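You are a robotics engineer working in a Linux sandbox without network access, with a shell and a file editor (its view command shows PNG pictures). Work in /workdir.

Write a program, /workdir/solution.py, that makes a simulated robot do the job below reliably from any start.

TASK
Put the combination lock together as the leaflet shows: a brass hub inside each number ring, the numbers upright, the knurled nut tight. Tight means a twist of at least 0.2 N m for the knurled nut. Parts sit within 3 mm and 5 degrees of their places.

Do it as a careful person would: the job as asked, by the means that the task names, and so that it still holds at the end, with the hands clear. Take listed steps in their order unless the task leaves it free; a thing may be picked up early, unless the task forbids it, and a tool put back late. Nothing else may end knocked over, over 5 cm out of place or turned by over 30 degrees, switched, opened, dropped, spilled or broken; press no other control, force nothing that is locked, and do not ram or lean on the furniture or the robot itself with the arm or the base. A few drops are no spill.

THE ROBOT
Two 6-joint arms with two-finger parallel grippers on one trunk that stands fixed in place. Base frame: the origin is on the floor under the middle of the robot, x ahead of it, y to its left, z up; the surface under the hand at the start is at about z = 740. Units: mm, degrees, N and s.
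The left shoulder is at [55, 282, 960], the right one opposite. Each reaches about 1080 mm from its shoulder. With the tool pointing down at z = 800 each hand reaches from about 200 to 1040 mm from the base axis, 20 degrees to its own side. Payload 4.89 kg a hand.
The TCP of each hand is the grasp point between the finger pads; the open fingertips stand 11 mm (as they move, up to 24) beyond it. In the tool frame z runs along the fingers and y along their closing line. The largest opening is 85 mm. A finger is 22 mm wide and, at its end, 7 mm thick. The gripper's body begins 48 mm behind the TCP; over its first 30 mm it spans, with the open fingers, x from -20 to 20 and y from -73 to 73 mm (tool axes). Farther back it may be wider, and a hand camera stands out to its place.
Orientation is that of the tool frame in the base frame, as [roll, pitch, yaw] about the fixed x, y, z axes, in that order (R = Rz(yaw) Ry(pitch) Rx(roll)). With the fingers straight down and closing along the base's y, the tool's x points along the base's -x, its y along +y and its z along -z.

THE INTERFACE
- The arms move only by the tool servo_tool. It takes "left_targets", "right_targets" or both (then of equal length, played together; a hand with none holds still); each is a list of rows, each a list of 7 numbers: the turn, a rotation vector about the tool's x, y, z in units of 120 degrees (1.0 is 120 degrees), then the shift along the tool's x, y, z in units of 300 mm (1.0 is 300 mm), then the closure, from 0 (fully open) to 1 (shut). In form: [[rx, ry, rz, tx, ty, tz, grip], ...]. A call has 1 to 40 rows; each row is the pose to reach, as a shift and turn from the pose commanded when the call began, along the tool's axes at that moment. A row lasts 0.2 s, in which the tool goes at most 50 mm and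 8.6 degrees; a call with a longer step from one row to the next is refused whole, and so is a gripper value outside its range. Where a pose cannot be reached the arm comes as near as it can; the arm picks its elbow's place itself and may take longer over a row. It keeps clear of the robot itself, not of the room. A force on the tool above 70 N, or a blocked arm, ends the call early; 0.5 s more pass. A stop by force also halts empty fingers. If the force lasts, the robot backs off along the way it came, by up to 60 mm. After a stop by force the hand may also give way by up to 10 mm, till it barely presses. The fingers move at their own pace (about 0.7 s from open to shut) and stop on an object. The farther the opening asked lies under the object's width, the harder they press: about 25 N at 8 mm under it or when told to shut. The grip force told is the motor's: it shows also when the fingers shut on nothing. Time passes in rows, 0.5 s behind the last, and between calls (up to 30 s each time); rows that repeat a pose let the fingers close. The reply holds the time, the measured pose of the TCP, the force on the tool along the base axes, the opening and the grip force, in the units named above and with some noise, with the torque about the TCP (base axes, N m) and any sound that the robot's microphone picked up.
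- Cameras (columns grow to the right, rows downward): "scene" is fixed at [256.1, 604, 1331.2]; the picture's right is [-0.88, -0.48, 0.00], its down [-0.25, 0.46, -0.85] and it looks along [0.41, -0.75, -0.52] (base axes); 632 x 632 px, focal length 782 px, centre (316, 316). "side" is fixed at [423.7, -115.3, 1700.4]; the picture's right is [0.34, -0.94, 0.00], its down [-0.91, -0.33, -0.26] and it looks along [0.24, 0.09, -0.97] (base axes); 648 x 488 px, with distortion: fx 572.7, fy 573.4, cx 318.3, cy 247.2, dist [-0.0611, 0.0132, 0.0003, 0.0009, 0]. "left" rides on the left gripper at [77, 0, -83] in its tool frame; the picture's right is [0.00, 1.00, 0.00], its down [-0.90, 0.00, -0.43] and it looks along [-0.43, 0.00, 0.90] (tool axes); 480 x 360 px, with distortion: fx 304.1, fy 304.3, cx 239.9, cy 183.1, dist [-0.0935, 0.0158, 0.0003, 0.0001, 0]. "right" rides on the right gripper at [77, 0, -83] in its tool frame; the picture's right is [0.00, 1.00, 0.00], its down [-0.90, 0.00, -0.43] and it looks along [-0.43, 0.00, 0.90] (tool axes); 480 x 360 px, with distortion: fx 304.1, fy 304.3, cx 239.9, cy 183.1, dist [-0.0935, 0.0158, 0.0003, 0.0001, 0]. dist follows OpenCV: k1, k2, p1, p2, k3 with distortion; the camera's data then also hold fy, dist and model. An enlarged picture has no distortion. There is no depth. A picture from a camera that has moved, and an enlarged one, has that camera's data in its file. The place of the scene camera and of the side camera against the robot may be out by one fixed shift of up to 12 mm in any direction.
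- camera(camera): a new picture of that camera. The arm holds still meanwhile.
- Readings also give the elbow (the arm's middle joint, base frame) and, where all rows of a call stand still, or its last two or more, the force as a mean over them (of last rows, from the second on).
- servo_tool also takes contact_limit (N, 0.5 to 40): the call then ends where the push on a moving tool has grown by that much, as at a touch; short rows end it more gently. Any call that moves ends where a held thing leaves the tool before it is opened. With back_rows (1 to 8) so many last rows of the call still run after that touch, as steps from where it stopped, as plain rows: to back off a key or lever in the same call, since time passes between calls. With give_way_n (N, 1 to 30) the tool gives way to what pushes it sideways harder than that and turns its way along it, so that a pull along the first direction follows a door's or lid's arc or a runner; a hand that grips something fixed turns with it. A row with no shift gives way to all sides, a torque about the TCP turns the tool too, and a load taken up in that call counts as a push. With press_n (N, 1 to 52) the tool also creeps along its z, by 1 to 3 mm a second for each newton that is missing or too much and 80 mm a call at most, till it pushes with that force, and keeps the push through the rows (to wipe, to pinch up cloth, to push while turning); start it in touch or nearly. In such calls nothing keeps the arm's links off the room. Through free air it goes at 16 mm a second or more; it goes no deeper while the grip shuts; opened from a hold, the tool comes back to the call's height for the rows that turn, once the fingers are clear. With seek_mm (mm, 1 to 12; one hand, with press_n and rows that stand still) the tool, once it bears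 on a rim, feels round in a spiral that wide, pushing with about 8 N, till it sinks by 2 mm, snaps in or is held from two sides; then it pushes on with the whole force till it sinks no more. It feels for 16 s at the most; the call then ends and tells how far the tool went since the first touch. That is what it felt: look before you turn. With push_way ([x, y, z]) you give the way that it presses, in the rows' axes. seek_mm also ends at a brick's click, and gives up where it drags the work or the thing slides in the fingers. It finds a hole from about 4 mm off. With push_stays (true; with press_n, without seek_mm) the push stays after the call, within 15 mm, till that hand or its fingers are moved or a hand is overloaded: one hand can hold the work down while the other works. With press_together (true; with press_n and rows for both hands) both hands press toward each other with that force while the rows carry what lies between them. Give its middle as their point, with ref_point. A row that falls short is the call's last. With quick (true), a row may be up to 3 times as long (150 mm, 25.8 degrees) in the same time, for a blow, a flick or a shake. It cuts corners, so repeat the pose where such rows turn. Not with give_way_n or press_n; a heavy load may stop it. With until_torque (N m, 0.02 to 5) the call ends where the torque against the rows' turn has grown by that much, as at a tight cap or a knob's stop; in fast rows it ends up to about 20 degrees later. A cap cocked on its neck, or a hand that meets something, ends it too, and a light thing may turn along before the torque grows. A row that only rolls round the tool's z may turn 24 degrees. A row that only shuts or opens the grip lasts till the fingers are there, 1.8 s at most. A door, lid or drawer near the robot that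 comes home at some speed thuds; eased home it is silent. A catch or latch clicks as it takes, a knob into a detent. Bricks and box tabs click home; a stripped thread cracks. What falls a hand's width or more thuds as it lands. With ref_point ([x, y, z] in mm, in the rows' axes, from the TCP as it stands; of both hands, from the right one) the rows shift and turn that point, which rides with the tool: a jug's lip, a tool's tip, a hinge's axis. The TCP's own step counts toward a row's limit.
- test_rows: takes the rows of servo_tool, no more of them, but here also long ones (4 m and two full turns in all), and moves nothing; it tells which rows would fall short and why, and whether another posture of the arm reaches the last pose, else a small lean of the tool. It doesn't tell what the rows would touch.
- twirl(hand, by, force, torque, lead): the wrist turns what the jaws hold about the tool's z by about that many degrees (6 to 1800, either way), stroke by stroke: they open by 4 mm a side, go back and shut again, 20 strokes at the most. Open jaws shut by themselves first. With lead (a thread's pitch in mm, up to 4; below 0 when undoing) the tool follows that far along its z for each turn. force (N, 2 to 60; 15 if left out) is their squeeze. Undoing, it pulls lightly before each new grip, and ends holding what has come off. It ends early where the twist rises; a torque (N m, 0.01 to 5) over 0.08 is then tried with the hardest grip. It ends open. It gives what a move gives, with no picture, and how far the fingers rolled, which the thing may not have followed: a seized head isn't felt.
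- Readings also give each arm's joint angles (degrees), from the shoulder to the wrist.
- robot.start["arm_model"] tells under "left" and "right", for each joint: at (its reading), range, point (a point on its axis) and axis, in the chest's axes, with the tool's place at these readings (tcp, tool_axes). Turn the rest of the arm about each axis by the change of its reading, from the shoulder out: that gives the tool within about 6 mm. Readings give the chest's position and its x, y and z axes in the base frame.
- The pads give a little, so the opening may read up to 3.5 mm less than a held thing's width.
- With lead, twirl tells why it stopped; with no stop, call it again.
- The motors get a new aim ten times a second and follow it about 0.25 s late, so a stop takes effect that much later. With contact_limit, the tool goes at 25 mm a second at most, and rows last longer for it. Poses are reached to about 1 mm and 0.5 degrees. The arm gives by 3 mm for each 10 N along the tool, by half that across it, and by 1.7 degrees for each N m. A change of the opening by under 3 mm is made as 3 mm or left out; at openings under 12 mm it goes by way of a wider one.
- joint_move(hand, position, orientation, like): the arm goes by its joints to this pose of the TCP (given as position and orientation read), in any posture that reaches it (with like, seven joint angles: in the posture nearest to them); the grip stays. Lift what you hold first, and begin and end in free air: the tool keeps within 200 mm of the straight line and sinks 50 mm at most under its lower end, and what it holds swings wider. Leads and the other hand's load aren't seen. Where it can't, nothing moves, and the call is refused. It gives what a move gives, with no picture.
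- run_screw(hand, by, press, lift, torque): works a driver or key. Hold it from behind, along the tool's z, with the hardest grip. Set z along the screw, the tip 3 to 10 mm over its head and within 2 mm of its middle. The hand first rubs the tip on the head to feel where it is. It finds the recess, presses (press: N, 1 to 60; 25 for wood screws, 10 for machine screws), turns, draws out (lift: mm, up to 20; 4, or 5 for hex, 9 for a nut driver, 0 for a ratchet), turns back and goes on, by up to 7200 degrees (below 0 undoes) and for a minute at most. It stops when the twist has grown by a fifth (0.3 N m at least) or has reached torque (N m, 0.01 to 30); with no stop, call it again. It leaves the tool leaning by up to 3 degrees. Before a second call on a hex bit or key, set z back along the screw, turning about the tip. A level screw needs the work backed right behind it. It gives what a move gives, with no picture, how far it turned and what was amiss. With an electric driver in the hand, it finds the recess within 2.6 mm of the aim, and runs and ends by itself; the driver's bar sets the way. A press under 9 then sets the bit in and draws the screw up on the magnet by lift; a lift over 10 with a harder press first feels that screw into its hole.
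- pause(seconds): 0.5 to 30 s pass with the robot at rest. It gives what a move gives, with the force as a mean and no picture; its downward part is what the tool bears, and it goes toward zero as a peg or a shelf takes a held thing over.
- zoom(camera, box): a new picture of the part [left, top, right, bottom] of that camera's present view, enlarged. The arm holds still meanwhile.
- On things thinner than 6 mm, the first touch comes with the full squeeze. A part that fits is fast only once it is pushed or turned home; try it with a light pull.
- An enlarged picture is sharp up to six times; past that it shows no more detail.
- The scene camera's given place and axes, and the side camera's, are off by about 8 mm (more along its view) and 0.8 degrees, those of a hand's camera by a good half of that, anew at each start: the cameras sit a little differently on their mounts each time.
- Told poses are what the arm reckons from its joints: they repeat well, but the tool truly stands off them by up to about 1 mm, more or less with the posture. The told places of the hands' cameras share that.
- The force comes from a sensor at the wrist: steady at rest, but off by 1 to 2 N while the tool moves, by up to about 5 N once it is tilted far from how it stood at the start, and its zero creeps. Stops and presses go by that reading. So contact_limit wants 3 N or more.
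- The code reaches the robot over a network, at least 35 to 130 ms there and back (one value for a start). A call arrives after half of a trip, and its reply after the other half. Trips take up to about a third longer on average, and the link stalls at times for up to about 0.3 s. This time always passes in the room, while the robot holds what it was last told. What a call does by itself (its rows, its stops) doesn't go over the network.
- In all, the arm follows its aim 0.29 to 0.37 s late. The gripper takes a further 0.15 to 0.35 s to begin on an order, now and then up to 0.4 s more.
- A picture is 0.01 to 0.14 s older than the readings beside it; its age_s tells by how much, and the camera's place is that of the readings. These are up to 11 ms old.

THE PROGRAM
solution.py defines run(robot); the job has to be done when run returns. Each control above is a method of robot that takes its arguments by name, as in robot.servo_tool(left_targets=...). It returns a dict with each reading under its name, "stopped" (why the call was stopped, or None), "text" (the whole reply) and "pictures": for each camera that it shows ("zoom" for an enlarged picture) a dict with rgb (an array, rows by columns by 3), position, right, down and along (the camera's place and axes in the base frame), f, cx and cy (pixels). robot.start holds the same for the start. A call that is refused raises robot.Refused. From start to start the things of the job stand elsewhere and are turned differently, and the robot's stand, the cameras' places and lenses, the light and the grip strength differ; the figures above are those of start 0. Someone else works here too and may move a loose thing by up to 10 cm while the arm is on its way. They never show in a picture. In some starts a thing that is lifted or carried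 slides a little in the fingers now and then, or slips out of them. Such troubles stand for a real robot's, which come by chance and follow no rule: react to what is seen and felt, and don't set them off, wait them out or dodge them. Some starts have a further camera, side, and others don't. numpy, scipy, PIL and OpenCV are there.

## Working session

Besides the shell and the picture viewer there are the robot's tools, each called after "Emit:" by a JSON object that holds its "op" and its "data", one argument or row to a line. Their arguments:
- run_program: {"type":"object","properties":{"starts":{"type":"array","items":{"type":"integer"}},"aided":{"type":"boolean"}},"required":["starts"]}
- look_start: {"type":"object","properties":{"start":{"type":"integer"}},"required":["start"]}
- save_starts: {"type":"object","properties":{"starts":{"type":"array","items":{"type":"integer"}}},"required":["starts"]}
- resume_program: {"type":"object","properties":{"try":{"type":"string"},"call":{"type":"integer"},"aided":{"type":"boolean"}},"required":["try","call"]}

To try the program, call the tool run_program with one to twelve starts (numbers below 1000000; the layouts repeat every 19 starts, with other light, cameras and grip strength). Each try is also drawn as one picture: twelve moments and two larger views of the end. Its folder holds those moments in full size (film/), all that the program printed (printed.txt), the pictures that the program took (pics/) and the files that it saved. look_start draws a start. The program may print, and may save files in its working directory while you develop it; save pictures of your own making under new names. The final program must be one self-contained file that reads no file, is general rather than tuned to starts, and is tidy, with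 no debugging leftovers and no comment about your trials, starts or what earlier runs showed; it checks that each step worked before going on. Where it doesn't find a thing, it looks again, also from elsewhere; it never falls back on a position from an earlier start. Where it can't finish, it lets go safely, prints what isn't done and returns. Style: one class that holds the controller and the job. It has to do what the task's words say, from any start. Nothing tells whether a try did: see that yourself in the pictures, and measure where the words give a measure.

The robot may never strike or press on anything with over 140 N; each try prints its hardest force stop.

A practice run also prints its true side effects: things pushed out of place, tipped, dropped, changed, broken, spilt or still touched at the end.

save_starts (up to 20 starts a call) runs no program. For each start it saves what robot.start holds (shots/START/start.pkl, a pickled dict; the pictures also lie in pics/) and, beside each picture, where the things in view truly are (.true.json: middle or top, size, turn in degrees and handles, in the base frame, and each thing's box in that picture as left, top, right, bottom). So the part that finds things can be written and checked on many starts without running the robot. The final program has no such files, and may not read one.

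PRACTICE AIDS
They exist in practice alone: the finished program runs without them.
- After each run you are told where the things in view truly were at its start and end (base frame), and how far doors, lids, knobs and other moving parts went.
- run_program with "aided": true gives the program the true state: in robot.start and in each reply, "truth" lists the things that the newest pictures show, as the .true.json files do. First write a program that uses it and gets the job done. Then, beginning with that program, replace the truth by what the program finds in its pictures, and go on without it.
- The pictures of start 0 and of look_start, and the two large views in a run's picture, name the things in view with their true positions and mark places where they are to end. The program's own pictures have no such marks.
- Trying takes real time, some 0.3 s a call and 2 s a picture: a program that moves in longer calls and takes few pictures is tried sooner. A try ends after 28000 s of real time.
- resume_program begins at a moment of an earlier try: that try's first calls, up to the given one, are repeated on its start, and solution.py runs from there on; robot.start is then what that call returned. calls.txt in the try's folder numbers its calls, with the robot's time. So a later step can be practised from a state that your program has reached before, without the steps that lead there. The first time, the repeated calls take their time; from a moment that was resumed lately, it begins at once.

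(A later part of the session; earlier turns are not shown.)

```bash
cd /workdir && wc -l dev/main.py && sed -n 1,420p dev/main.py
```

```text
1080 dev/main.py
"""Puts the combination lock together: four hubs and rings, washer, collar and knurled nut.

Every part, and the barrel too, is a turned shape. Its outline is fitted to the edges in
enlarged hand-camera pictures, which gives its place on the bench, in the fingers and on
the spindle. Units are mm, degrees, N and N m.
"""
from functools import lru_cache
from itertools import product
from types import SimpleNamespace

import cv2
import numpy as np
from scipy.ndimage import gaussian_filter1d, map_coordinates
from scipy.optimize import least_squares
from scipy.spatial import cKDTree
from scipy.spatial.transform import Rotation

UP = np.array([0.0, 0.0, 1.0])
HANDS = {"left": 1, "right": -1}

# Outer radius, outer and inner radius of the flat face, bore radius, height.
SHAPES = {
    "hub": (10.4, 9.5, 7.15, 6.37, 11.0),
    "ring": (18.0, 17.2, 11.95, 10.95, 11.0),
    "washer": (16.33, 16.33, 6.74, 6.74, 1.9),
    "collar": (18.0, 17.2, 7.42, 6.4, 12.0),
    "nut": (13.9, 13.0, 6.12, 5.3, 14.0),
}
# The leaflet's order, with the height of each part's seat over the barrel's shoulder.
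STEPS = [(kind, 11.0 * level) for level in range(4) for kind in ("hub", "ring")]
STEPS += [("washer", 44.0), ("collar", 46.0), ("nut", 58.0)]

SPINDLE_LENGTH = 69.0
BOARD_SIZE = np.array([240.0, 540.0])
BOARD_THICKNESS = 9.0
TIP_OVER_BOARD = 118.5
TABLE_Z = 740.0
LEAFLET_WIDTH, LEAFLET_DEPTH, LEAFLET_HEIGHT = 420.0, 193.0, 265.0
THREAD_PITCH = 1.5
NUT_TORQUE = 0.36

FULL_OPENING = 85.0
FINGER_ROOM = 9.0
MAX_LEAN = 45.0
POOR_FIT, FAIR_FIT, SURE_FIT = 0.34, 0.42, 0.58
ATTEMPTS = 12
TROUBLES = (RuntimeError, ValueError, cv2.error)


class LockAssembler:
    """The controller of both arms and the job that they do."""

    def __init__(self, robot):
        self.robot = robot
        self.reading = dict(robot.start)
        self.aim = {hand: self.pose(hand) for hand in HANDS}
        self.opening = {hand: FULL_OPENING for hand in HANDS}
        self.lens = {hand: self.read_lens(hand) for hand in HANDS}
        self.mount = {hand: np.zeros(6) for hand in HANDS}
        self.active = None
        self.held = None
        self.tip = None
        self.tip_z = {hand: TABLE_Z + BOARD_THICKNESS + TIP_OVER_BOARD for hand in HANDS}
        self.board_axes = np.eye(2)
        self.leaflet = None
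        self.washer_bar = None
        self.parts = []
        self.bad_grasps = []
        self.done = 0
        self.maybe_on_spindle = False

    # ------------------------------------------------------------------ geometry

    @staticmethod
    def unit(v):
        return v / np.linalg.norm(v, axis=-1, keepdims=True)

    @staticmethod
    def turn(rotvec):
        return Rotation.from_rotvec(rotvec, degrees=True).as_matrix()

    @staticmethod
    def rotvec(matrix):
        return Rotation.from_matrix(matrix).as_rotvec(degrees=True)

    @staticmethod
    def angle(a, b):
        return np.degrees(np.arccos(np.clip(a @ b, -1, 1)))

    def frame(self, axis):
        """Axes whose third one is the given direction."""
        x = self.unit(np.cross([0, 1, 0] if abs(axis[1]) < 0.9 else [1, 0, 0], axis))
        return np.column_stack([x, np.cross(axis, x), axis])

    def down(self, yaw=0.0, lean=0.0):
        """Tool axes with the fingers down; a positive lean lowers the camera's side."""
        return self.turn(yaw * UP) @ self.turn([0, -lean, 0]) @ np.diag([-1.0, 1.0, -1.0])

    @staticmethod
    def lean_for(axis):
        """The lean of the hand that sets upright an axis given in the tool frame."""
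        return np.degrees(np.arctan2(-axis[0], -axis[2]))

    @staticmethod
    def fingertip(opening):
        """How far the fingertips stand beyond the TCP."""
        return np.sqrt(57.15 ** 2 - (opening / 2 - 6.1) ** 2) - 33.15

    # -------------------------------------------------------------------- motion

    def call(self, control, **arguments):
        try:
            reply = getattr(self.robot, control)(**arguments)
        except self.robot.Refused as refusal:
            raise RuntimeError(f"{control} was refused: {refusal}") from refusal
        self.reading.update(reply)
        return reply

    def pose(self, hand):
        axes = Rotation.from_euler("xyz", self.reading[hand + "_orientation"], degrees=True)
        return np.array(self.reading[hand + "_position"], float), axes.as_matrix()

    @staticmethod
    def reaches(hand, position, axes):
        """Whether the arm gets to this pose without stretching its elbow out."""
        wrist = position - 242 * axes[:, 2] - [60, 420 * HANDS[hand], 960]
        out = np.sqrt(max(wrist[:2] @ wrist[:2] - 137 ** 2, 1))
        heading = np.arctan2(wrist[1], wrist[0]) + HANDS[hand] * np.arctan2(137, out)
        link = np.array([-axes[2, 2], axes[:2, 2] @ [np.cos(heading), np.sin(heading)]])
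        span = np.linalg.norm([out, wrist[2]] - 100 * link / np.linalg.norm(link))
        return 250 < span < 800

    def move(self, hand, position, axes=None, step=45.0, **options):
        """Moves in a straight line. Returns True if a touch that was asked for ended it."""
        start, start_axes = self.aim[hand]
        axes = start_axes if axes is None else axes
        shift = (position - start) @ start_axes
        twist = self.rotvec(start_axes.T @ axes)
        count = np.ceil(max(np.linalg.norm(shift) / step, np.linalg.norm(twist) / 8, 1))
        count = int(min(count, 39))
        closure = float(np.clip(1 - self.opening[hand] / FULL_OPENING, 0, 1))
        rows = [[*(twist * part / 120).tolist(), *(shift * part / 300).tolist(), closure]
                for part in np.minimum(np.arange(1, count + 2) / count, 1)]
        stopped = self.call("servo_tool", **{hand + "_targets": rows}, **options)["stopped"]
        got, got_axes = self.aim[hand] = self.pose(hand)
        if stopped:
            if options and "as was asked" in stopped:
                return True
            raise RuntimeError(stopped)
        miss, tilt = got - position, self.rotvec(axes.T @ got_axes)
        if np.linalg.norm(miss) > 4 or np.linalg.norm(tilt) > 3:
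            raise RuntimeError(f"the {hand} arm fell short of its aim")
        # Each move ends a little off at random, so the readings only trim the known aim.
        self.aim[hand] = position + 0.25 * miss, axes @ self.turn(0.25 * tilt)
        return False

    def set_fingers(self, hand, opening):
        self.opening[hand] = opening
        row = [0.0] * 6 + [float(np.clip(1 - opening / FULL_OPENING, 0, 1))]
        self.call("servo_tool", **{hand + "_targets": [row] * 2})

    def rise(self, hand):
        """Goes straight up until the fingers and what they hold clear the spindle."""
        position = self.aim[hand][0]
        lack = self.tip_z[hand] + 50 - position[2]
        if lack > 3:
            self.move(hand, position + lack * UP, step=25)

    def travel(self, hand, position, axes):
        """Goes up, across and down, with the other hand out of the way."""
        if self.active not in (None, hand):
            self.park(self.active)
        self.active = hand
        self.rise(hand)
        now, now_axes = self.aim[hand]
        if np.linalg.norm(self.rotvec(now_axes.T @ axes)) > 140:
            self.move(hand, now, self.down())  # The long way round would wind the wrist up.
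        lack = max(self.tip_z[hand] + 50 - position[2], 0)
        self.move(hand, position + lack * UP, axes)
        if lack:
            self.move(hand, position, step=20)

    def park(self, hand):
        self.rise(hand)
        self.move(hand, np.array([430, 470 * HANDS[hand], 1050]), self.down())
        self.active = None

    def hands_for(self, point):
        """The free hands, or the one that holds a part; the handier one first."""
        if self.held:
            return [self.held.hand]
        return sorted(HANDS, key=lambda hand: -HANDS[hand] * point[1] - 60 * (hand == self.active))

    def view(self, point, height, yaw=0.0):
        """Brings a hand over a point so that its camera sees it. Returns that hand, if any."""
        for lean, hand in product((0, 10, 20, 30), self.hands_for(point)):
            axes = self.down(yaw, lean)
            position = point - height * axes[:, 2]
            if self.reaches(hand, position, axes):
                self.travel(hand, position, axes)
                return hand
        return None

    # ------------------------------------------------------------------ pictures

    def read_lens(self, hand):
        """The hand camera's lens and its given place in the tool frame."""
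        picture = self.robot.start["pictures"].get(hand)
        picture = picture or self.call("camera", camera=hand)["pictures"][hand]
        position, axes = self.pose(hand)
        view = np.column_stack([picture[name] for name in ("right", "down", "along")])
        return SimpleNamespace(
            eye=(picture["position"] - position) @ axes, axes=axes.T @ view, f=picture["f"],
            centre=np.array([picture["cx"], picture["cy"]]), bend=picture.get("dist", [0, 0]),
            size=np.array(picture["rgb"].shape[1::-1], float))

    def shoot(self, hand, point, radius):
        """An enlarged picture of what lies within a radius of a point, with its edges."""
        lens, mount = self.lens[hand], self.mount[hand]
        position, axes = self.pose(hand)
        local = (((point - position) @ axes - lens.eye) @ lens.axes - mount[:3]) @ self.turn(mount[3:])
        slope = local[:2] / local[2]
        spread = slope @ slope
        middle = lens.centre + lens.f * slope * (1 + lens.bend[0] * spread + lens.bend[1] * spread ** 2)
        half = lens.size * np.clip(radius * lens.f / local[2] / lens.size[1], 1 / 12, 1 / 2)
        middle = np.clip(middle, half, lens.size - half)
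        box = np.clip([middle - half, middle + half], 0, lens.size).ravel().tolist()
        return self.develop(self.call("zoom", camera=hand, box=box)["pictures"]["zoom"], mount)

    def develop(self, raw, mount):
        given = np.column_stack([raw[name] for name in ("right", "down", "along")])
        given = Rotation.from_matrix(given).as_matrix()
        picture = SimpleNamespace(
            rgb=np.ascontiguousarray(raw["rgb"]), f=raw["f"], centre=np.array([raw["cx"], raw["cy"]]),
            given_eye=np.array(raw["position"], float), given_axes=given,
            eye=raw["position"] + given @ mount[:3], axes=given @ self.turn(mount[3:]))
        picture.edges, picture.normals, picture.contrast = self.find_edges(picture.rgb)
        return picture

    @staticmethod
    def gradient(rgb, blur):
        """The steepest colour channel's gradient, with dark tones stretched."""
        tones = cv2.GaussianBlur(np.sqrt(rgb.astype(np.float32) + 6), (0, 0), blur)
        gx, gy = cv2.Sobel(tones, -1, 1, 0) / 8, cv2.Sobel(tones, -1, 0, 1) / 8
        channel = (gx * gx + gy * gy).argmax(2)[..., None]
        return [np.take_along_axis(g, channel, 2)[..., 0] for g in (gx, gy)]

    def find_edges(self, rgb):
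        """Edge points to a fraction of a pixel, their normals (to the light) and contrast."""
        gx, gy = self.gradient(rgb, 1.0)
        y, x = np.nonzero(cv2.Canny((gx * 1000).astype(np.int16), (gy * 1000).astype(np.int16),
                                    70, 140, L2gradient=True))
        points, normals = np.column_stack([x, y]), self.unit(np.column_stack([gx[y, x], gy[y, x]]))
        before, at, after = [map_coordinates(np.hypot(gx, gy), (points + side * normals).T[::-1], order=1)
                             for side in (-1, 0, 1)]
        peak = (before - after) / (2 * np.minimum(before + after - 2 * at, -1e-6))
        return points + normals * np.clip(peak, -0.7, 0.7)[:, None], normals, at

    @staticmethod
    def project(picture, points):
        local = (points - picture.eye) @ picture.axes
        return local[..., :2] / local[..., 2:] * picture.f + picture.centre

    @staticmethod
    def to_plane(picture, pixels, z):
        rays = np.insert((pixels - picture.centre) / picture.f, 2, 1, axis=-1) @ picture.axes.T
        return picture.eye + rays * (z - picture.eye[2]) / np.minimum(rays[..., 2:], -0.05)

    def flat_edges(self, picture, z):
        """The picture's edges laid on a level plane: places, normals and lengths there."""
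        places = self.to_plane(picture, picture.edges, z)[:, :2]
        along, across = [self.to_plane(picture, picture.edges + step, z)[:, :2] - places
                         for step in (picture.normals[:, ::-1] * [1, -1], picture.normals)]
        normals = self.unit(along[:, ::-1] * [1, -1] + 1e-9)
        normals *= np.sign((normals * across).sum(1))[:, None]
        return places, normals, np.minimum(np.linalg.norm(along, axis=1), 4)

    # ------------------------------------------------------ fitting turned shapes

    @staticmethod
    def part_profile(kind):
        """The corners (radius, height) of a part's section, about its middle."""
        radius, outer, inner, bore, height = SHAPES[kind]
        top = [(bore, height / 2 - (inner - bore)), (inner, height / 2),
               (outer, height / 2), (radius, height / 2 - (radius - outer))]
        return tuple(dict.fromkeys(top + [(r, -z) for r, z in reversed(top)]))

    def barrel_profile(self):
        """The section of as much of the barrel as is still bare, about the spindle's tip."""
        bare = SPINDLE_LENGTH - STEPS[self.done][1] - 11 * (STEPS[self.done][0] == "ring")
        corners = [(0, 0), (4, 0), (4, -1.5), (5, -2.3), (5, -10.5)]
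        if bare > 12:
            corners += [(5.97, -11.8), (5.97, -bare)]
        if not self.done:
            corners += [(18, -bare), (18, -87)]
        return tuple(corners + [(0, corners[-1][1])])

    @staticmethod
    @lru_cache(maxsize=None)
    def solid(profile):
        """A mask of the section's inside, in cells of 0.05 mm, starting 100 mm down."""
        mask = np.zeros((2400, 400), np.uint8)
        cv2.fillPoly(mask, [np.round((np.array(profile) + [0, 100]) * 20).astype(np.int32)], 1)
        return cv2.erode(mask, np.ones((3, 3), np.uint8)) > 0

    def outline(self, picture, profile, centre, axis, count):
        """Points on the shape's visible edges: in space, in pixels, their normals, lengths."""
        axes = self.frame(axis)
        eye = (picture.eye - centre) @ axes
        around = np.linspace(0, 2 * np.pi, count, endpoint=False)
        spokes = np.column_stack([np.cos(around), np.sin(around), 0 * around])
        away, points, steps = np.hypot(*eye[:2]), [], []
        for (r, z), (next_r, next_z) in zip(profile, profile[1:] + profile[:1]):
            if r > 0:
                points.append(r * spokes + z * UP)
                steps.append(np.cross(UP, spokes) * r * 2 * np.pi / count)
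            if r == next_r and z - next_z > 3 and 0 < r < away:
                heights = np.linspace(z, next_z, int((z - next_z) * count / 60))[:, None] * UP
                for side in np.arctan2(eye[1], eye[0]) + np.arccos(r / away) * np.array([-1, 1]):
                    points.append(heights + [r * np.cos(side), r * np.sin(side), 0])
                    steps.append(np.broadcast_to(heights[1] - heights[0], heights.shape))
        points, steps = np.vstack(points), np.vstack(steps)
        rays = points[:, None] + self.unit(eye - points)[:, None] * np.geomspace(0.4, 70, 26)[:, None]
        rows = np.clip(rays[..., 2] * 20 + 2000.5, 0, 2399).astype(int)
        columns = np.minimum(np.hypot(rays[..., 0], rays[..., 1]) * 20 + 0.5, 399).astype(int)
        seen = ~self.solid(profile)[rows, columns].any(1)
        points = centre + points[seen] @ axes.T
        pixels = self.project(picture, points)
        along = self.project(picture, points + steps[seen] @ axes.T) - pixels + 1e-9
        return points, pixels, self.unit(along[:, ::-1] * [1, -1]), np.linalg.norm(along, axis=1)

    @staticmethod
    def doubled(normals):
        """Directions at twice their angle, so that opposite ones count as the same."""
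        x, y = normals.T
        return np.column_stack([x * x - y * y, 2 * x * y])

    def search(self, picture, profile, centre, axes, reach, depths):
        """Slides the outline over the picture; gives (score, centre, axis), best first."""
        distance = np.linalg.norm(centre - picture.eye)
        scale = min(1, 2.6 * distance / picture.f)
        small = SimpleNamespace(eye=picture.eye, axes=picture.axes, f=picture.f * scale,
                                centre=(picture.centre + 0.5) * scale - 0.5)
        gx, gy = self.gradient(cv2.resize(picture.rgb, None, fx=scale, fy=scale,
                                          interpolation=cv2.INTER_AREA), 0.7)
        field = np.dstack([gx * gx - gy * gy, 2 * gx * gy]) / (gx * gx + gy * gy + 0.04)[..., None]
        border, span, found = 500, int(reach * small.f / distance) + 1, []
        field = cv2.copyMakeBorder(cv2.GaussianBlur(field, (0, 0), 0.7), *[border] * 4, cv2.BORDER_CONSTANT)
        for axis, depth in product(axes, depths):
            guess = centre + self.unit(centre - picture.eye) * depth
            _, pixels, normals, lengths = self.outline(small, profile, guess, axis, 120)
            cells = np.round(pixels).astype(int)
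            width, height = np.ptp(cells, axis=0) + 1
            template = np.zeros((height, width, 2), np.float32)
            np.add.at(template, tuple((cells - cells.min(0)).T[::-1]),
                      self.doubled(normals) * lengths[:, None] / lengths.sum())
            x, y = cells.min(0) - span + border
            window = field[max(y, 0):y + height + 2 * span, max(x, 0):x + width + 2 * span]
            if window.shape[:2] == (height + 2 * span, width + 2 * span):
                _, score, _, at = cv2.minMaxLoc(cv2.matchTemplate(window, template, cv2.TM_CCORR))
                size = (guess - picture.eye) @ picture.axes[:, 2] / small.f
                found.append((score, guess + picture.axes[:, :2] @ np.subtract(at, span) * size, axis))
        return sorted(found, key=lambda entry: -entry[0])

    def refine(self, picture, profile, centre, axis, tilt_play):
        """Pulls the outline onto the edges; the score is the share of it that lies on one."""
        first_axis, scale = axis, picture.f / np.linalg.norm(centre - picture.eye)
        for width in (1, 0.8, 0.6, 0.45, 0.35, 0.25, 0.2, 0.15, 0.12, 0.12):
            gate = max(width * scale, 0.9)
            points, pixels, normals, lengths = self.outline(picture, profile, centre, axis, 300)
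            distance, match = cKDTree(np.hstack([pixels, self.doubled(normals) * gate * 1.5])).query(
                np.hstack([picture.edges, self.doubled(picture.normals) * gate * 1.5]),
                distance_upper_bound=gate + 2.5)
            edge = np.flatnonzero(np.isfinite(distance))
            match = match[edge]
            error = ((picture.edges[edge] - pixels[match]) * normals[match]).sum(1)
            keep = (abs(error) < gate) & (abs((picture.normals[edge] * normals[match]).sum(1)) > 0.94)
            if keep.sum() < 20:
                return SimpleNamespace(centre=centre, axis=axis, score=0.0)
            edge, match, error = edge[keep], match[keep], error[keep]
            hinges = self.frame(axis)[:, :2].T
            motions = [*np.eye(3), *(np.cross(hinge, points[match] - centre) for hinge in hinges)]
            slopes = np.column_stack([
                ((self.project(picture, points[match] + 1e-3 * motion) - pixels[match])
                 * normals[match]).sum(1) * 1e3 for motion in motions])
            closeness = 1 - (error / gate) ** 2
            weights = closeness ** 2 * np.minimum(picture.contrast[edge] / 0.4, 1) / (20 * gate)
            stiffness = np.radians(tilt_play) ** -2
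            change = np.linalg.solve(
                slopes.T @ (slopes * weights[:, None]) + np.diag([0.01] * 3 + [stiffness] * 2),
                slopes.T @ (weights * error) + np.r_[0, 0, 0, hinges @ np.cross(axis, first_axis) * stiffness])
            centre = centre + change[:3]
            axis = self.unit(axis + np.cross(change[3:] @ hinges, axis))
        return SimpleNamespace(centre=centre, axis=axis, score=closeness.sum() / lengths.sum())

    def locate(self, picture, profile, centre, axes, reach, depths=(-4, 0, 4), tilt_play=15.0, enough=POOR_FIT):
        """The best fit of a shape near a guess, or None."""
        fits = [self.refine(picture, profile, guess, axis, tilt_play)
                for _, guess, axis in self.search(picture, profile, centre, axes, reach, depths)[:4]]
        best = max(fits, key=lambda fit: fit.score, default=None)
        return best if best and best.score > enough else None

    def locate_barrel(self, picture, guess):
        """The barrel's outline changes much with its place, so a rough fit is taken as a new guess."""
        profile = self.barrel_profile()
        rough = self.locate(picture, profile, guess, [UP], 25, range(-18, 19, 6), tilt_play=0.3, enough=0)
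        return rough and self.locate(picture, profile, rough.centre, [UP], 4)

    def axes_near(self, axis, spread, spacing):
        """Directions that cover a cone round an axis."""
        axes = self.frame(axis)
        return [axis] + [
            axes @ self.turn(around * UP) @ self.turn([0, tilt, 0]) @ UP
            for tilt in np.arange(spacing, spread + 1, spacing)
            for around in np.linspace(0, 360, int(360 * np.sin(np.radians(tilt)) / spacing) + 1, endpoint=False)]

    @staticmethod
    @lru_cache(maxsize=None)
    def number_band():
        """A ring's side unrolled twice, in cells of 1 degree by 0.3 mm."""
```

```bash
cd /workdir && sed -n 420,780p dev/main.py
```

```text
        """A ring's side unrolled twice, in cells of 1 degree by 0.3 mm."""
        band = np.zeros((37, 360), np.float32)
        for digit in range(10):
            glyph = cv2.putText(np.zeros((140, 120), np.uint8), str(digit), (10, 120),
                                cv2.FONT_HERSHEY_SIMPLEX, 4, 255, 14)
            x, y, width, height = cv2.boundingRect(glyph)
            half = round(11 * width / height)
            band[7:30, 36 * digit + 18 - half:36 * digit + 18 + half] = cv2.resize(
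                glyph[y:y + height, x:x + width], (2 * half, 23), interpolation=cv2.INTER_AREA)
        return np.hstack([band, band])

    def read_numbers(self, picture, fit):
        """A fitted ring's axis, turned round if the numbers stand on their heads along it."""
        def strokes(image):
            image = np.ascontiguousarray(image, np.float32)
            image = cv2.GaussianBlur(image, (0, 0), 0.8) - cv2.GaussianBlur(image, (0, 0), 4)
            return image - image.mean(0)

        right = self.unit(np.cross(fit.axis, picture.eye - fit.centre))
        around = np.radians(np.arange(-55, 56))[:, None]
        rim = SHAPES["ring"][0] * (np.cos(around) * np.cross(right, fit.axis) + np.sin(around) * right)
        pixels = self.project(picture, fit.centre + rim + np.linspace(4.2, -4.2, 29)[:, None, None] * fit.axis)
        side = map_coordinates(cv2.GaussianBlur(picture.rgb.mean(2), (0, 0), 0.7),
                               [pixels[..., 1], pixels[..., 0]], order=1)
        upright, inverted = [max(cv2.matchTemplate(strokes(self.number_band()[top:top + 29]), strokes(view),
                                                   cv2.TM_CCOEFF_NORMED).max() for top in range(9))
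                             for view in (side, side[::-1, ::-1])]
        return -fit.axis if inverted > max(upright + 0.06, 0.55) else fit.axis

    # ----------------------------------------------------------------- the bench

    def board_z(self, hand):
        return self.tip_z[hand] - TIP_OVER_BOARD

    def on_board(self, points):
        """Level coordinates along the board's short and long side, from the spindle."""
        return (points[..., :2] - self.tip[:2]) @ self.board_axes

    def from_board(self, x, y, z):
        return np.append(self.tip[:2] + self.board_axes @ [x, y], z)

    @staticmethod
    def line_votes(edges, direction):
        """For each offset from -1500 to 1500 mm, the length of edge that faces a direction."""
        places, normals, weights = edges
        facing = normals @ direction > 0.97
        votes = np.histogram(places[facing] @ direction, np.arange(-1500.5, 1501), weights=weights[facing])[0]
        return gaussian_filter1d(votes, 2.5)

    def find_board(self, picture, z):
        """The middle and the axes of the light rectangle of the board's size."""
        places, normals, lengths = self.flat_edges(picture, z)
        edges = places, normals, lengths * np.minimum(picture.contrast / 0.5, 1)

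        def fits(yaws):
            for yaw in yaws:
                axes = self.turn(yaw * UP)[:2, :2]
                sides = [(self.line_votes(edges, way), self.line_votes(edges, -way)[::-1]) for way in axes.T]
                for scale in np.arange(0.95, 1.051, 0.005):
                    votes = [np.sqrt(np.roll(near, half) * np.roll(far, -half))
                             for (near, far), half in zip(sides, (scale * BOARD_SIZE / 2).astype(int))]
                    yield sum(v.max() for v in votes), yaw, axes @ [v.argmax() - 1500 for v in votes], axes

        rough = max(fits(range(-90, 90)), key=lambda fit: fit[0])[1]
        return max(fits(rough + np.linspace(-1, 1, 21)), key=lambda fit: fit[0])[2:]

    def find_leaflet(self, picture, z):
        """The leaflet's front foot: the strongest long edge from dark to light beyond the board."""
        places, normals, lengths = self.flat_edges(picture, z)
        beyond = self.on_board(places)[:, 0]
        beyond = (beyond > BOARD_SIZE[0] / 2 + 10) & (beyond < 400)
        edges = places, normals, lengths * picture.contrast * beyond
        frames = [self.board_axes @ self.turn(yaw * UP)[:2, :2] for yaw in np.arange(-25, 25, 0.25)]
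        axes = max(frames, key=lambda axes: self.line_votes(edges, axes[:, 0]).max())
        front = self.line_votes(edges, axes[:, 0]).argmax() - 1500
        across, along = (places @ axes).T
        foot = (abs(across - front) < 3) & (normals @ axes[:, 0] > 0.97) & beyond
        weights = np.histogram(along[foot], np.arange(-1500.5, 1501), weights=edges[2][foot])[0]
        weights = np.convolve(weights, np.ones(int(LEAFLET_WIDTH)), "same")
        if lengths[foot].sum() < 120:
            return None
        middles = np.flatnonzero(weights > 0.97 * weights.max()) - 1500
        return SimpleNamespace(axes=axes, front=front, low=middles[0] - LEAFLET_WIDTH / 2,
                               high=middles[-1] + LEAFLET_WIDTH / 2)

    def find_lock(self):
        """Finds the board from high up, the barrel in its middle and the leaflet behind it."""
        spots = [(570, 80), (570, -150), (570, 300), (430, 0), (700, 0)]
        if self.tip is not None:
            spots.insert(0, self.tip[:2] - [70, 0])
        for spot in spots:
            hand = self.view(np.array([*spot, TABLE_Z]), 450)
            if not hand:
                continue
            overview = self.shoot(hand, np.array([*spot, TABLE_Z]), 1000)
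            middle, axes = self.find_board(overview, self.board_z(hand))
            guess = np.append(middle, self.tip_z[hand])
            if not any(self.reaches(arm, guess + 90 * UP, self.down()) for arm in self.hands_for(guess)):
                continue
            picture = self.shoot(self.view(guess, 90), guess - 30 * UP, 50)
            fit = self.locate_barrel(picture, guess)
            if fit:
                self.tip = self.to_plane(picture, self.project(picture, fit.centre), guess[2])
                self.board_axes = axes
                self.leaflet = self.find_leaflet(overview, self.board_z(hand) - BOARD_THICKNESS)
                return
        raise RuntimeError("the lock barrel was not found")

    def calibrate(self, hand):
        """Learns how the hand's camera truly sits by looking at the barrel from several sides."""
        sights, tip = [], self.tip
        for yaw, lean, height, aside in ((0, 0, 60, 0), (80, 0, 55, 30), (-80, 0, 55, -30), (-30, 38, 70, 0),
                                         (30, 38, 70, 0), (0, 0, 170, 80), (0, 10, 170, -80), (0, -15, 60, 0)):
            axes = self.down(yaw, lean)
            position = tip + axes @ [-15, aside, -height]
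            if not self.reaches(hand, position, axes):
                continue
            self.travel(hand, position, axes)
            picture = self.shoot(hand, tip - 30 * UP, 42)
            fit = self.locate_barrel(picture, tip)
            if fit and fit.score > FAIR_FIT:
                sights.append((picture, (fit.centre - picture.eye) @ picture.axes, fit.axis @ picture.axes))
                result = least_squares(self.calibration_errors, np.r_[self.mount[hand], tip, 0, 0],
                                       args=(sights,), loss="soft_l1")
                self.mount[hand], tip = result.x[:6], result.x[6:9]
        if len(sights) < 4 or np.median(abs(result.fun)) > 1.5:
            raise RuntimeError(f"the {hand} camera could not be calibrated")
        self.tip, self.tip_z[hand] = tip, tip[2]

    def calibration_errors(self, values, sights):
        mount, tip, lean = values[:6], values[6:9], values[9:]
        errors = [mount / [8, 8, 12, 1, 1, 1], lean / 0.3]
        for picture, place, axis in sights:
            axes = picture.given_axes @ self.turn(mount[3:])
            miss = picture.given_eye + picture.given_axes @ mount[:3] + axes @ place - tip
            errors += [miss @ axes / [0.25, 0.25, 0.5], (np.degrees((axes @ axis)[:2]) - lean) / 0.2]
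        return np.concatenate(errors)

    def identify(self, hand, guess):
        """The best fit of any kind of part near a place, any way up, or None."""
        picture, best = self.shoot(hand, guess, 38), None
        for axes in ([UP], self.axes_near(UP, 90, 11.25)):
            for kind in SHAPES:
                fit = self.locate(picture, self.part_profile(kind), guess, axes, 16, (0,))
                if fit and -15 < fit.centre[2] - guess[2] < 35 and not (best and best.score > fit.score):
                    best = SimpleNamespace(kind=kind, **vars(fit))
            if best and best.score > SURE_FIT:
                break
        return best

    def note(self, part):
        """Adds a part to the known loose ones unless its place is taken."""
        taken = [self.tip] + [other.centre for other in self.parts]
        if all(np.linalg.norm((part.centre - place)[:2]) > 12 for place in taken):
            self.parts.append(part)
            on_bar = part.kind == "washer" and part.centre[2] > self.tip[2] - TIP_OVER_BOARD + 6
            if on_bar and self.washer_bar is None:
                self.washer_bar = self.on_board(part.centre)

    def examine(self, guess, yaw=0.0):
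        """Looks at a place from close by, and notes and returns the part that lies there."""
        hand = self.view(guess, 170, yaw)
        part = hand and self.identify(hand, guess)
        if not part or part.score < FAIR_FIT:
            return None
        self.note(part)
        return part

    def forget(self, part):
        self.parts = [other for other in self.parts if other is not part]

    def missing(self):
        """The kinds of which fewer loose parts are known than the job still needs."""
        needed = [kind for kind, _ in STEPS[self.done:]]
        known = [part.kind for part in self.parts]
        return [kind for kind in SHAPES if known.count(kind) < needed.count(kind)]

    def scan(self, x, y, yaw):
        """Looks over one patch of the bench and examines each cluster of unexplained edges."""
        spot = self.from_board(x, y, self.tip[2] - TIP_OVER_BOARD)
        hand = self.missing() and self.view(spot, 345, yaw)
        if not hand:
            return
        picture = self.shoot(hand, spot, 135)
        places, normals, lengths = self.flat_edges(picture, spot[2])
        local = self.on_board(places)
        straight = abs(normals @ self.board_axes) > 0.96
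        rim = (abs(abs(local) - BOARD_SIZE / 2) < 12) | (abs(local).max(1, keepdims=True) < 52)
        lock = [self.from_board(a, b, spot[2] + c) for a, b, c in product((-39, 39), (-39, 39), (0, 33))]
        lock += [self.from_board(a, b, spot[2] + 32) for a, b in product((-50, 50), (-14, 14))]
        lock += [self.tip + [a, b, 2] for a, b in product((-8, 8), repeat=2)]
        lock = cv2.convexHull(self.project(picture, np.array(lock)).astype(np.float32))
        clear = [cv2.pointPolygonTest(lock, tuple(pixel), False) < 0 for pixel in picture.edges.tolist()]
        keep = np.array(clear, bool) & ~(rim & straight).any(1) & (self.leaflet_rise(places, 12) <= 0)
        weights = (lengths * np.clip((picture.contrast - 0.2) / 0.3, 0, 1))[keep]
        places, doubtful = places[keep], []
        for _ in range(14):
            for part in self.parts + doubtful:
                shadow = self.to_plane(picture, self.project(picture, part.centre), spot[2])[:2]
                weights[np.linalg.norm(places - shadow, axis=1) < SHAPES[part.kind][0] + 6] = 0
            places, weights = places[weights > 0], weights[weights > 0]
            groups = cKDTree(places).query_ball_point(places, 24)
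            group = max(groups, key=lambda group: weights[group].sum(), default=[])
            if weights[group].sum() < 22 or not self.missing():
                break
            guess = np.append(np.average(places[group], 0, weights[group]), spot[2] + 2)
            part = self.identify(hand, guess)
            weights[np.linalg.norm(places - guess[:2], axis=1) < (12 if part else 24)] = 0
            if part and part.score > SURE_FIT:
                self.note(part)
            elif part:
                doubtful.append(part)
        for part in doubtful:
            if self.missing():
                self.examine(part.centre)

    def scan_holder(self):
        """Looks on and beside the block that holds the barrel, where a scan is blind."""
        for x, y in product((34, 0, -34), repeat=2):
            if (x or y) and self.missing():
                self.examine(self.from_board(x, y, self.tip[2] - TIP_OVER_BOARD + 18),
                             np.clip(np.degrees(np.arctan2(-y, -x)), -90, 90))

    def survey(self):
        """Finds the parts that are missing: round the board, then from other sides and farther out."""
        near = [(75, 140), (-150, 140), (-150, -140), (75, -140)]
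        far = [(75, -330), (-150, -330), (-300, -150), (-300, 150), (-150, 330), (75, 330)]
        for x, y in near + [(75, 0), (-150, 0)]:
            self.scan(x, y, 0)
        self.scan_holder()
        for x, y in far:
            self.scan(x, y, 0)
        for yaw, (x, y) in product((60, -60), near):
            self.scan(x, y, yaw)

    # ------------------------------------------------------------ planning grasps

    def leaflet_rise(self, points, margin):
        """How high the leaflet's tent stands over the table at these points."""
        if self.leaflet is None:
            return np.zeros(len(points))
        across, along = (points[:, :2] @ self.leaflet.axes).T
        inward = LEAFLET_DEPTH / 2 + margin - abs(across - self.leaflet.front - LEAFLET_DEPTH / 2)
        within = (along > self.leaflet.low - 10 - margin) & (along < self.leaflet.high + 10 + margin)
        return np.maximum(inward, 0) * within * LEAFLET_HEIGHT / (LEAFLET_DEPTH / 2)

    def relief(self, points, margin, ignore=None):
        """The height over the board of whatever stands within a margin of each point."""
        local = self.on_board(points)
        heights = self.leaflet_rise(points, margin + 2) - BOARD_THICKNESS
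        blocks = [((0, 0), BOARD_SIZE / 2, 0), ((0, 0), (37, 37), 27), ((0, 0), (48, 13), 35)]
        if self.washer_bar is not None:
            blocks.append((self.washer_bar, (28, 6), 9))
        for middle, half, top in blocks:
            heights = np.maximum(heights, np.where((abs(local - middle) - half).max(1) < margin, top, -99))
        shoulder = TIP_OVER_BOARD - SPINDLE_LENGTH
        posts = [((0, 0), 7, TIP_OVER_BOARD), ((0, 0), 19, shoulder + STEPS[self.done][1] + 11)]
        for part in self.parts:
            if part is not ignore:
                radius, height = SHAPES[part.kind][0], SHAPES[part.kind][4]
                top = part.centre[2] + radius * np.hypot(*part.axis[:2]) + height / 2 * abs(part.axis[2])
                posts.append((self.on_board(part.centre), radius + 2, top + 2 - self.tip[2] + TIP_OVER_BOARD))
        for middle, radius, top in posts:
            heights = np.maximum(heights, np.where(np.hypot(*(local - middle).T) < radius + margin, top, -99))
        return heights

    def hand_points(self, kind):
        """Points that fill the hand as it shuts on a part, and the clearance that each wants."""
        radius = SHAPES[kind][0]
        wide, tip = radius + FINGER_ROOM / 2, self.fingertip(2 * radius)
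        boxes = [((-11, 11), (radius, wide + 7.5), (tip - 15, tip), 3.5, 1.0),
                 ((-11, 11), (radius, wide + 14.5), (tip - 38, tip - 5), 5.5, 1.5),
                 ((-19, 19), (0, wide + 32), (-45, tip - 39), 9, 3.5),
                 ((-20, 20), (0, 73), (-105, -45), 10, 3.5),
                 ((-40, 40), (0, 40), (-300, -105), 14, 4),
                 ((-58, -30), (0, 22), (-126, -85), 10, 4),
                 ((38, 101), (0, 15), (-130, -86), 10, 4)]
        points = np.array([(*point, margin) for *spans, pitch, margin in boxes for point in product(
            *(np.linspace(low, high, int((high - low) / pitch) + 2) for low, high in spans))])
        points = np.vstack([points, points * [1, -1, 1, 1]])
        return points[:, :3], points[:, 3]

    def lowest(self, body, position, axes, slack, ignore=None):
        """The least height of the TCP over the board at which the hand touches nothing."""
        points = body[0] @ axes.T
        return (self.relief(position + points, body[1] * slack, ignore) - points[:, 2]).max()

    @staticmethod
    def pad_cover(kind, centre, axis, tip):
        """The share of a part's height that lies well on the pads; all in the tool frame."""
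        line = centre + np.linspace(-0.45, 0.45, 19)[:, None] * SHAPES[kind][4] * axis
        return np.mean((abs(line[:, 0]) < 9) & (line[:, 2] < tip - 0.3))

    def plan_grasp(self, part):
        """The best way down onto a part, across its axis and clear of everything else."""
        kind, body = part.kind, self.hand_points(part.kind)
        tip, height = self.fingertip(2 * SHAPES[kind][0]), SHAPES[kind][4]
        if np.hypot(*part.axis[:2]) < 0.12:
            axis, yaws = UP * np.sign(part.axis[2]), range(-100, 101, 10)
        else:
            axis, heading = part.axis, np.degrees(np.arctan2(part.axis[1], part.axis[0]))
            yaws = [yaw for yaw in (heading - 180, heading, heading + 180) if abs(yaw) < 112]
        if kind != "ring" and axis[2] < 0:
            axis = -axis
        failed = [bad for bad in self.bad_grasps if np.linalg.norm(bad.centre - part.centre) < 8]
        options = []
        for yaw in yaws:
            aligned = -self.lean_for(axis @ self.down(yaw))
            leans = {*np.arange(-MAX_LEAN, MAX_LEAN + 1, 7.5), np.clip(aligned, -MAX_LEAN, MAX_LEAN)}
            for lean, offset, slack in product(leans, (0, -2, 2, -4, 4, -6, 6, -8, 8), (2.5, 1.2)):
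                askew = abs(self.lean_for(axis @ self.down(yaw, lean)))
                cost = askew / (3 if kind == "nut" else 10) + abs(offset) / 3 + abs(yaw) / 100 + (slack < 2)
                cost += sum(2 for bad in failed if abs(bad.yaw - yaw) < 25 and abs(bad.lean - lean) < 10)
                options.append((cost, yaw, lean, offset, slack))
        best = None
        for cost, yaw, lean, offset, slack in sorted(options):
            if best and cost >= best.cost:
                break
            axes = self.down(yaw, lean)
            depth = height / 2 - 2 if kind != "washer" else 4
            position = part.centre + axes @ [offset, 0, depth - tip]
            hands = [hand for hand in self.hands_for(position)
                     if all(self.reaches(hand, position + lift * UP, axes) for lift in (0, 150))]
            if not hands:
                continue
            floor = self.board_z(hands[0]) + self.lowest(body, position, axes, slack, part)
            touch_down = kind == "washer" and position[2] < floor - 1.5
            position[2] = max(position[2], floor + (1.8 if kind != "washer" else 0.2))
            cover = self.pad_cover(kind, (part.centre - position) @ axes, axis @ axes, tip)
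            cost += 8 * max(0.8 - cover, 0)
            if cover > 0.35 and not (best and cost >= best.cost):
                best = SimpleNamespace(cost=cost, hand=hands[0], position=position, axes=axes, yaw=yaw,
                                       lean=lean, centre=part.centre, touch_down=touch_down)
        return best

    # ------------------------------------------------------------- handling parts

    def relook(self, hand, part):
        """Measures a loose part afresh; it is forgotten if it is no longer there."""
        picture = self.shoot(hand, part.centre, SHAPES[part.kind][0] + 10)
        fit = self.locate(picture, self.part_profile(part.kind), part.centre, self.axes_near(part.axis, 10, 10), 8)
        if not fit or np.linalg.norm(fit.centre - part.centre) > 14:
            self.forget(part)
            raise RuntimeError(f"the {part.kind} is no longer where it was")
        part.centre = fit.centre
        part.axis = self.read_numbers(picture, fit) if part.kind == "ring" else fit.axis

    def grips(self, hand, kind):
        return (-4 < self.reading[hand + "_finger_gap"] - 2 * SHAPES[kind][0] < 2
                and self.reading[hand + "_grasp_force"] > 4)

    def pick(self, kind):
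        """Takes the handiest loose part of a kind and lifts it."""
        if kind in self.missing():
            self.survey()
        plans = [(self.plan_grasp(part), part) for part in self.parts if part.kind == kind]
        plans = [(plan.cost, index, plan, part) for index, (plan, part) in enumerate(plans) if plan]
        if not plans:
            self.parts.clear()
            self.maybe_on_spindle = True
            raise RuntimeError(f"no {kind} was found that can be gripped")
```

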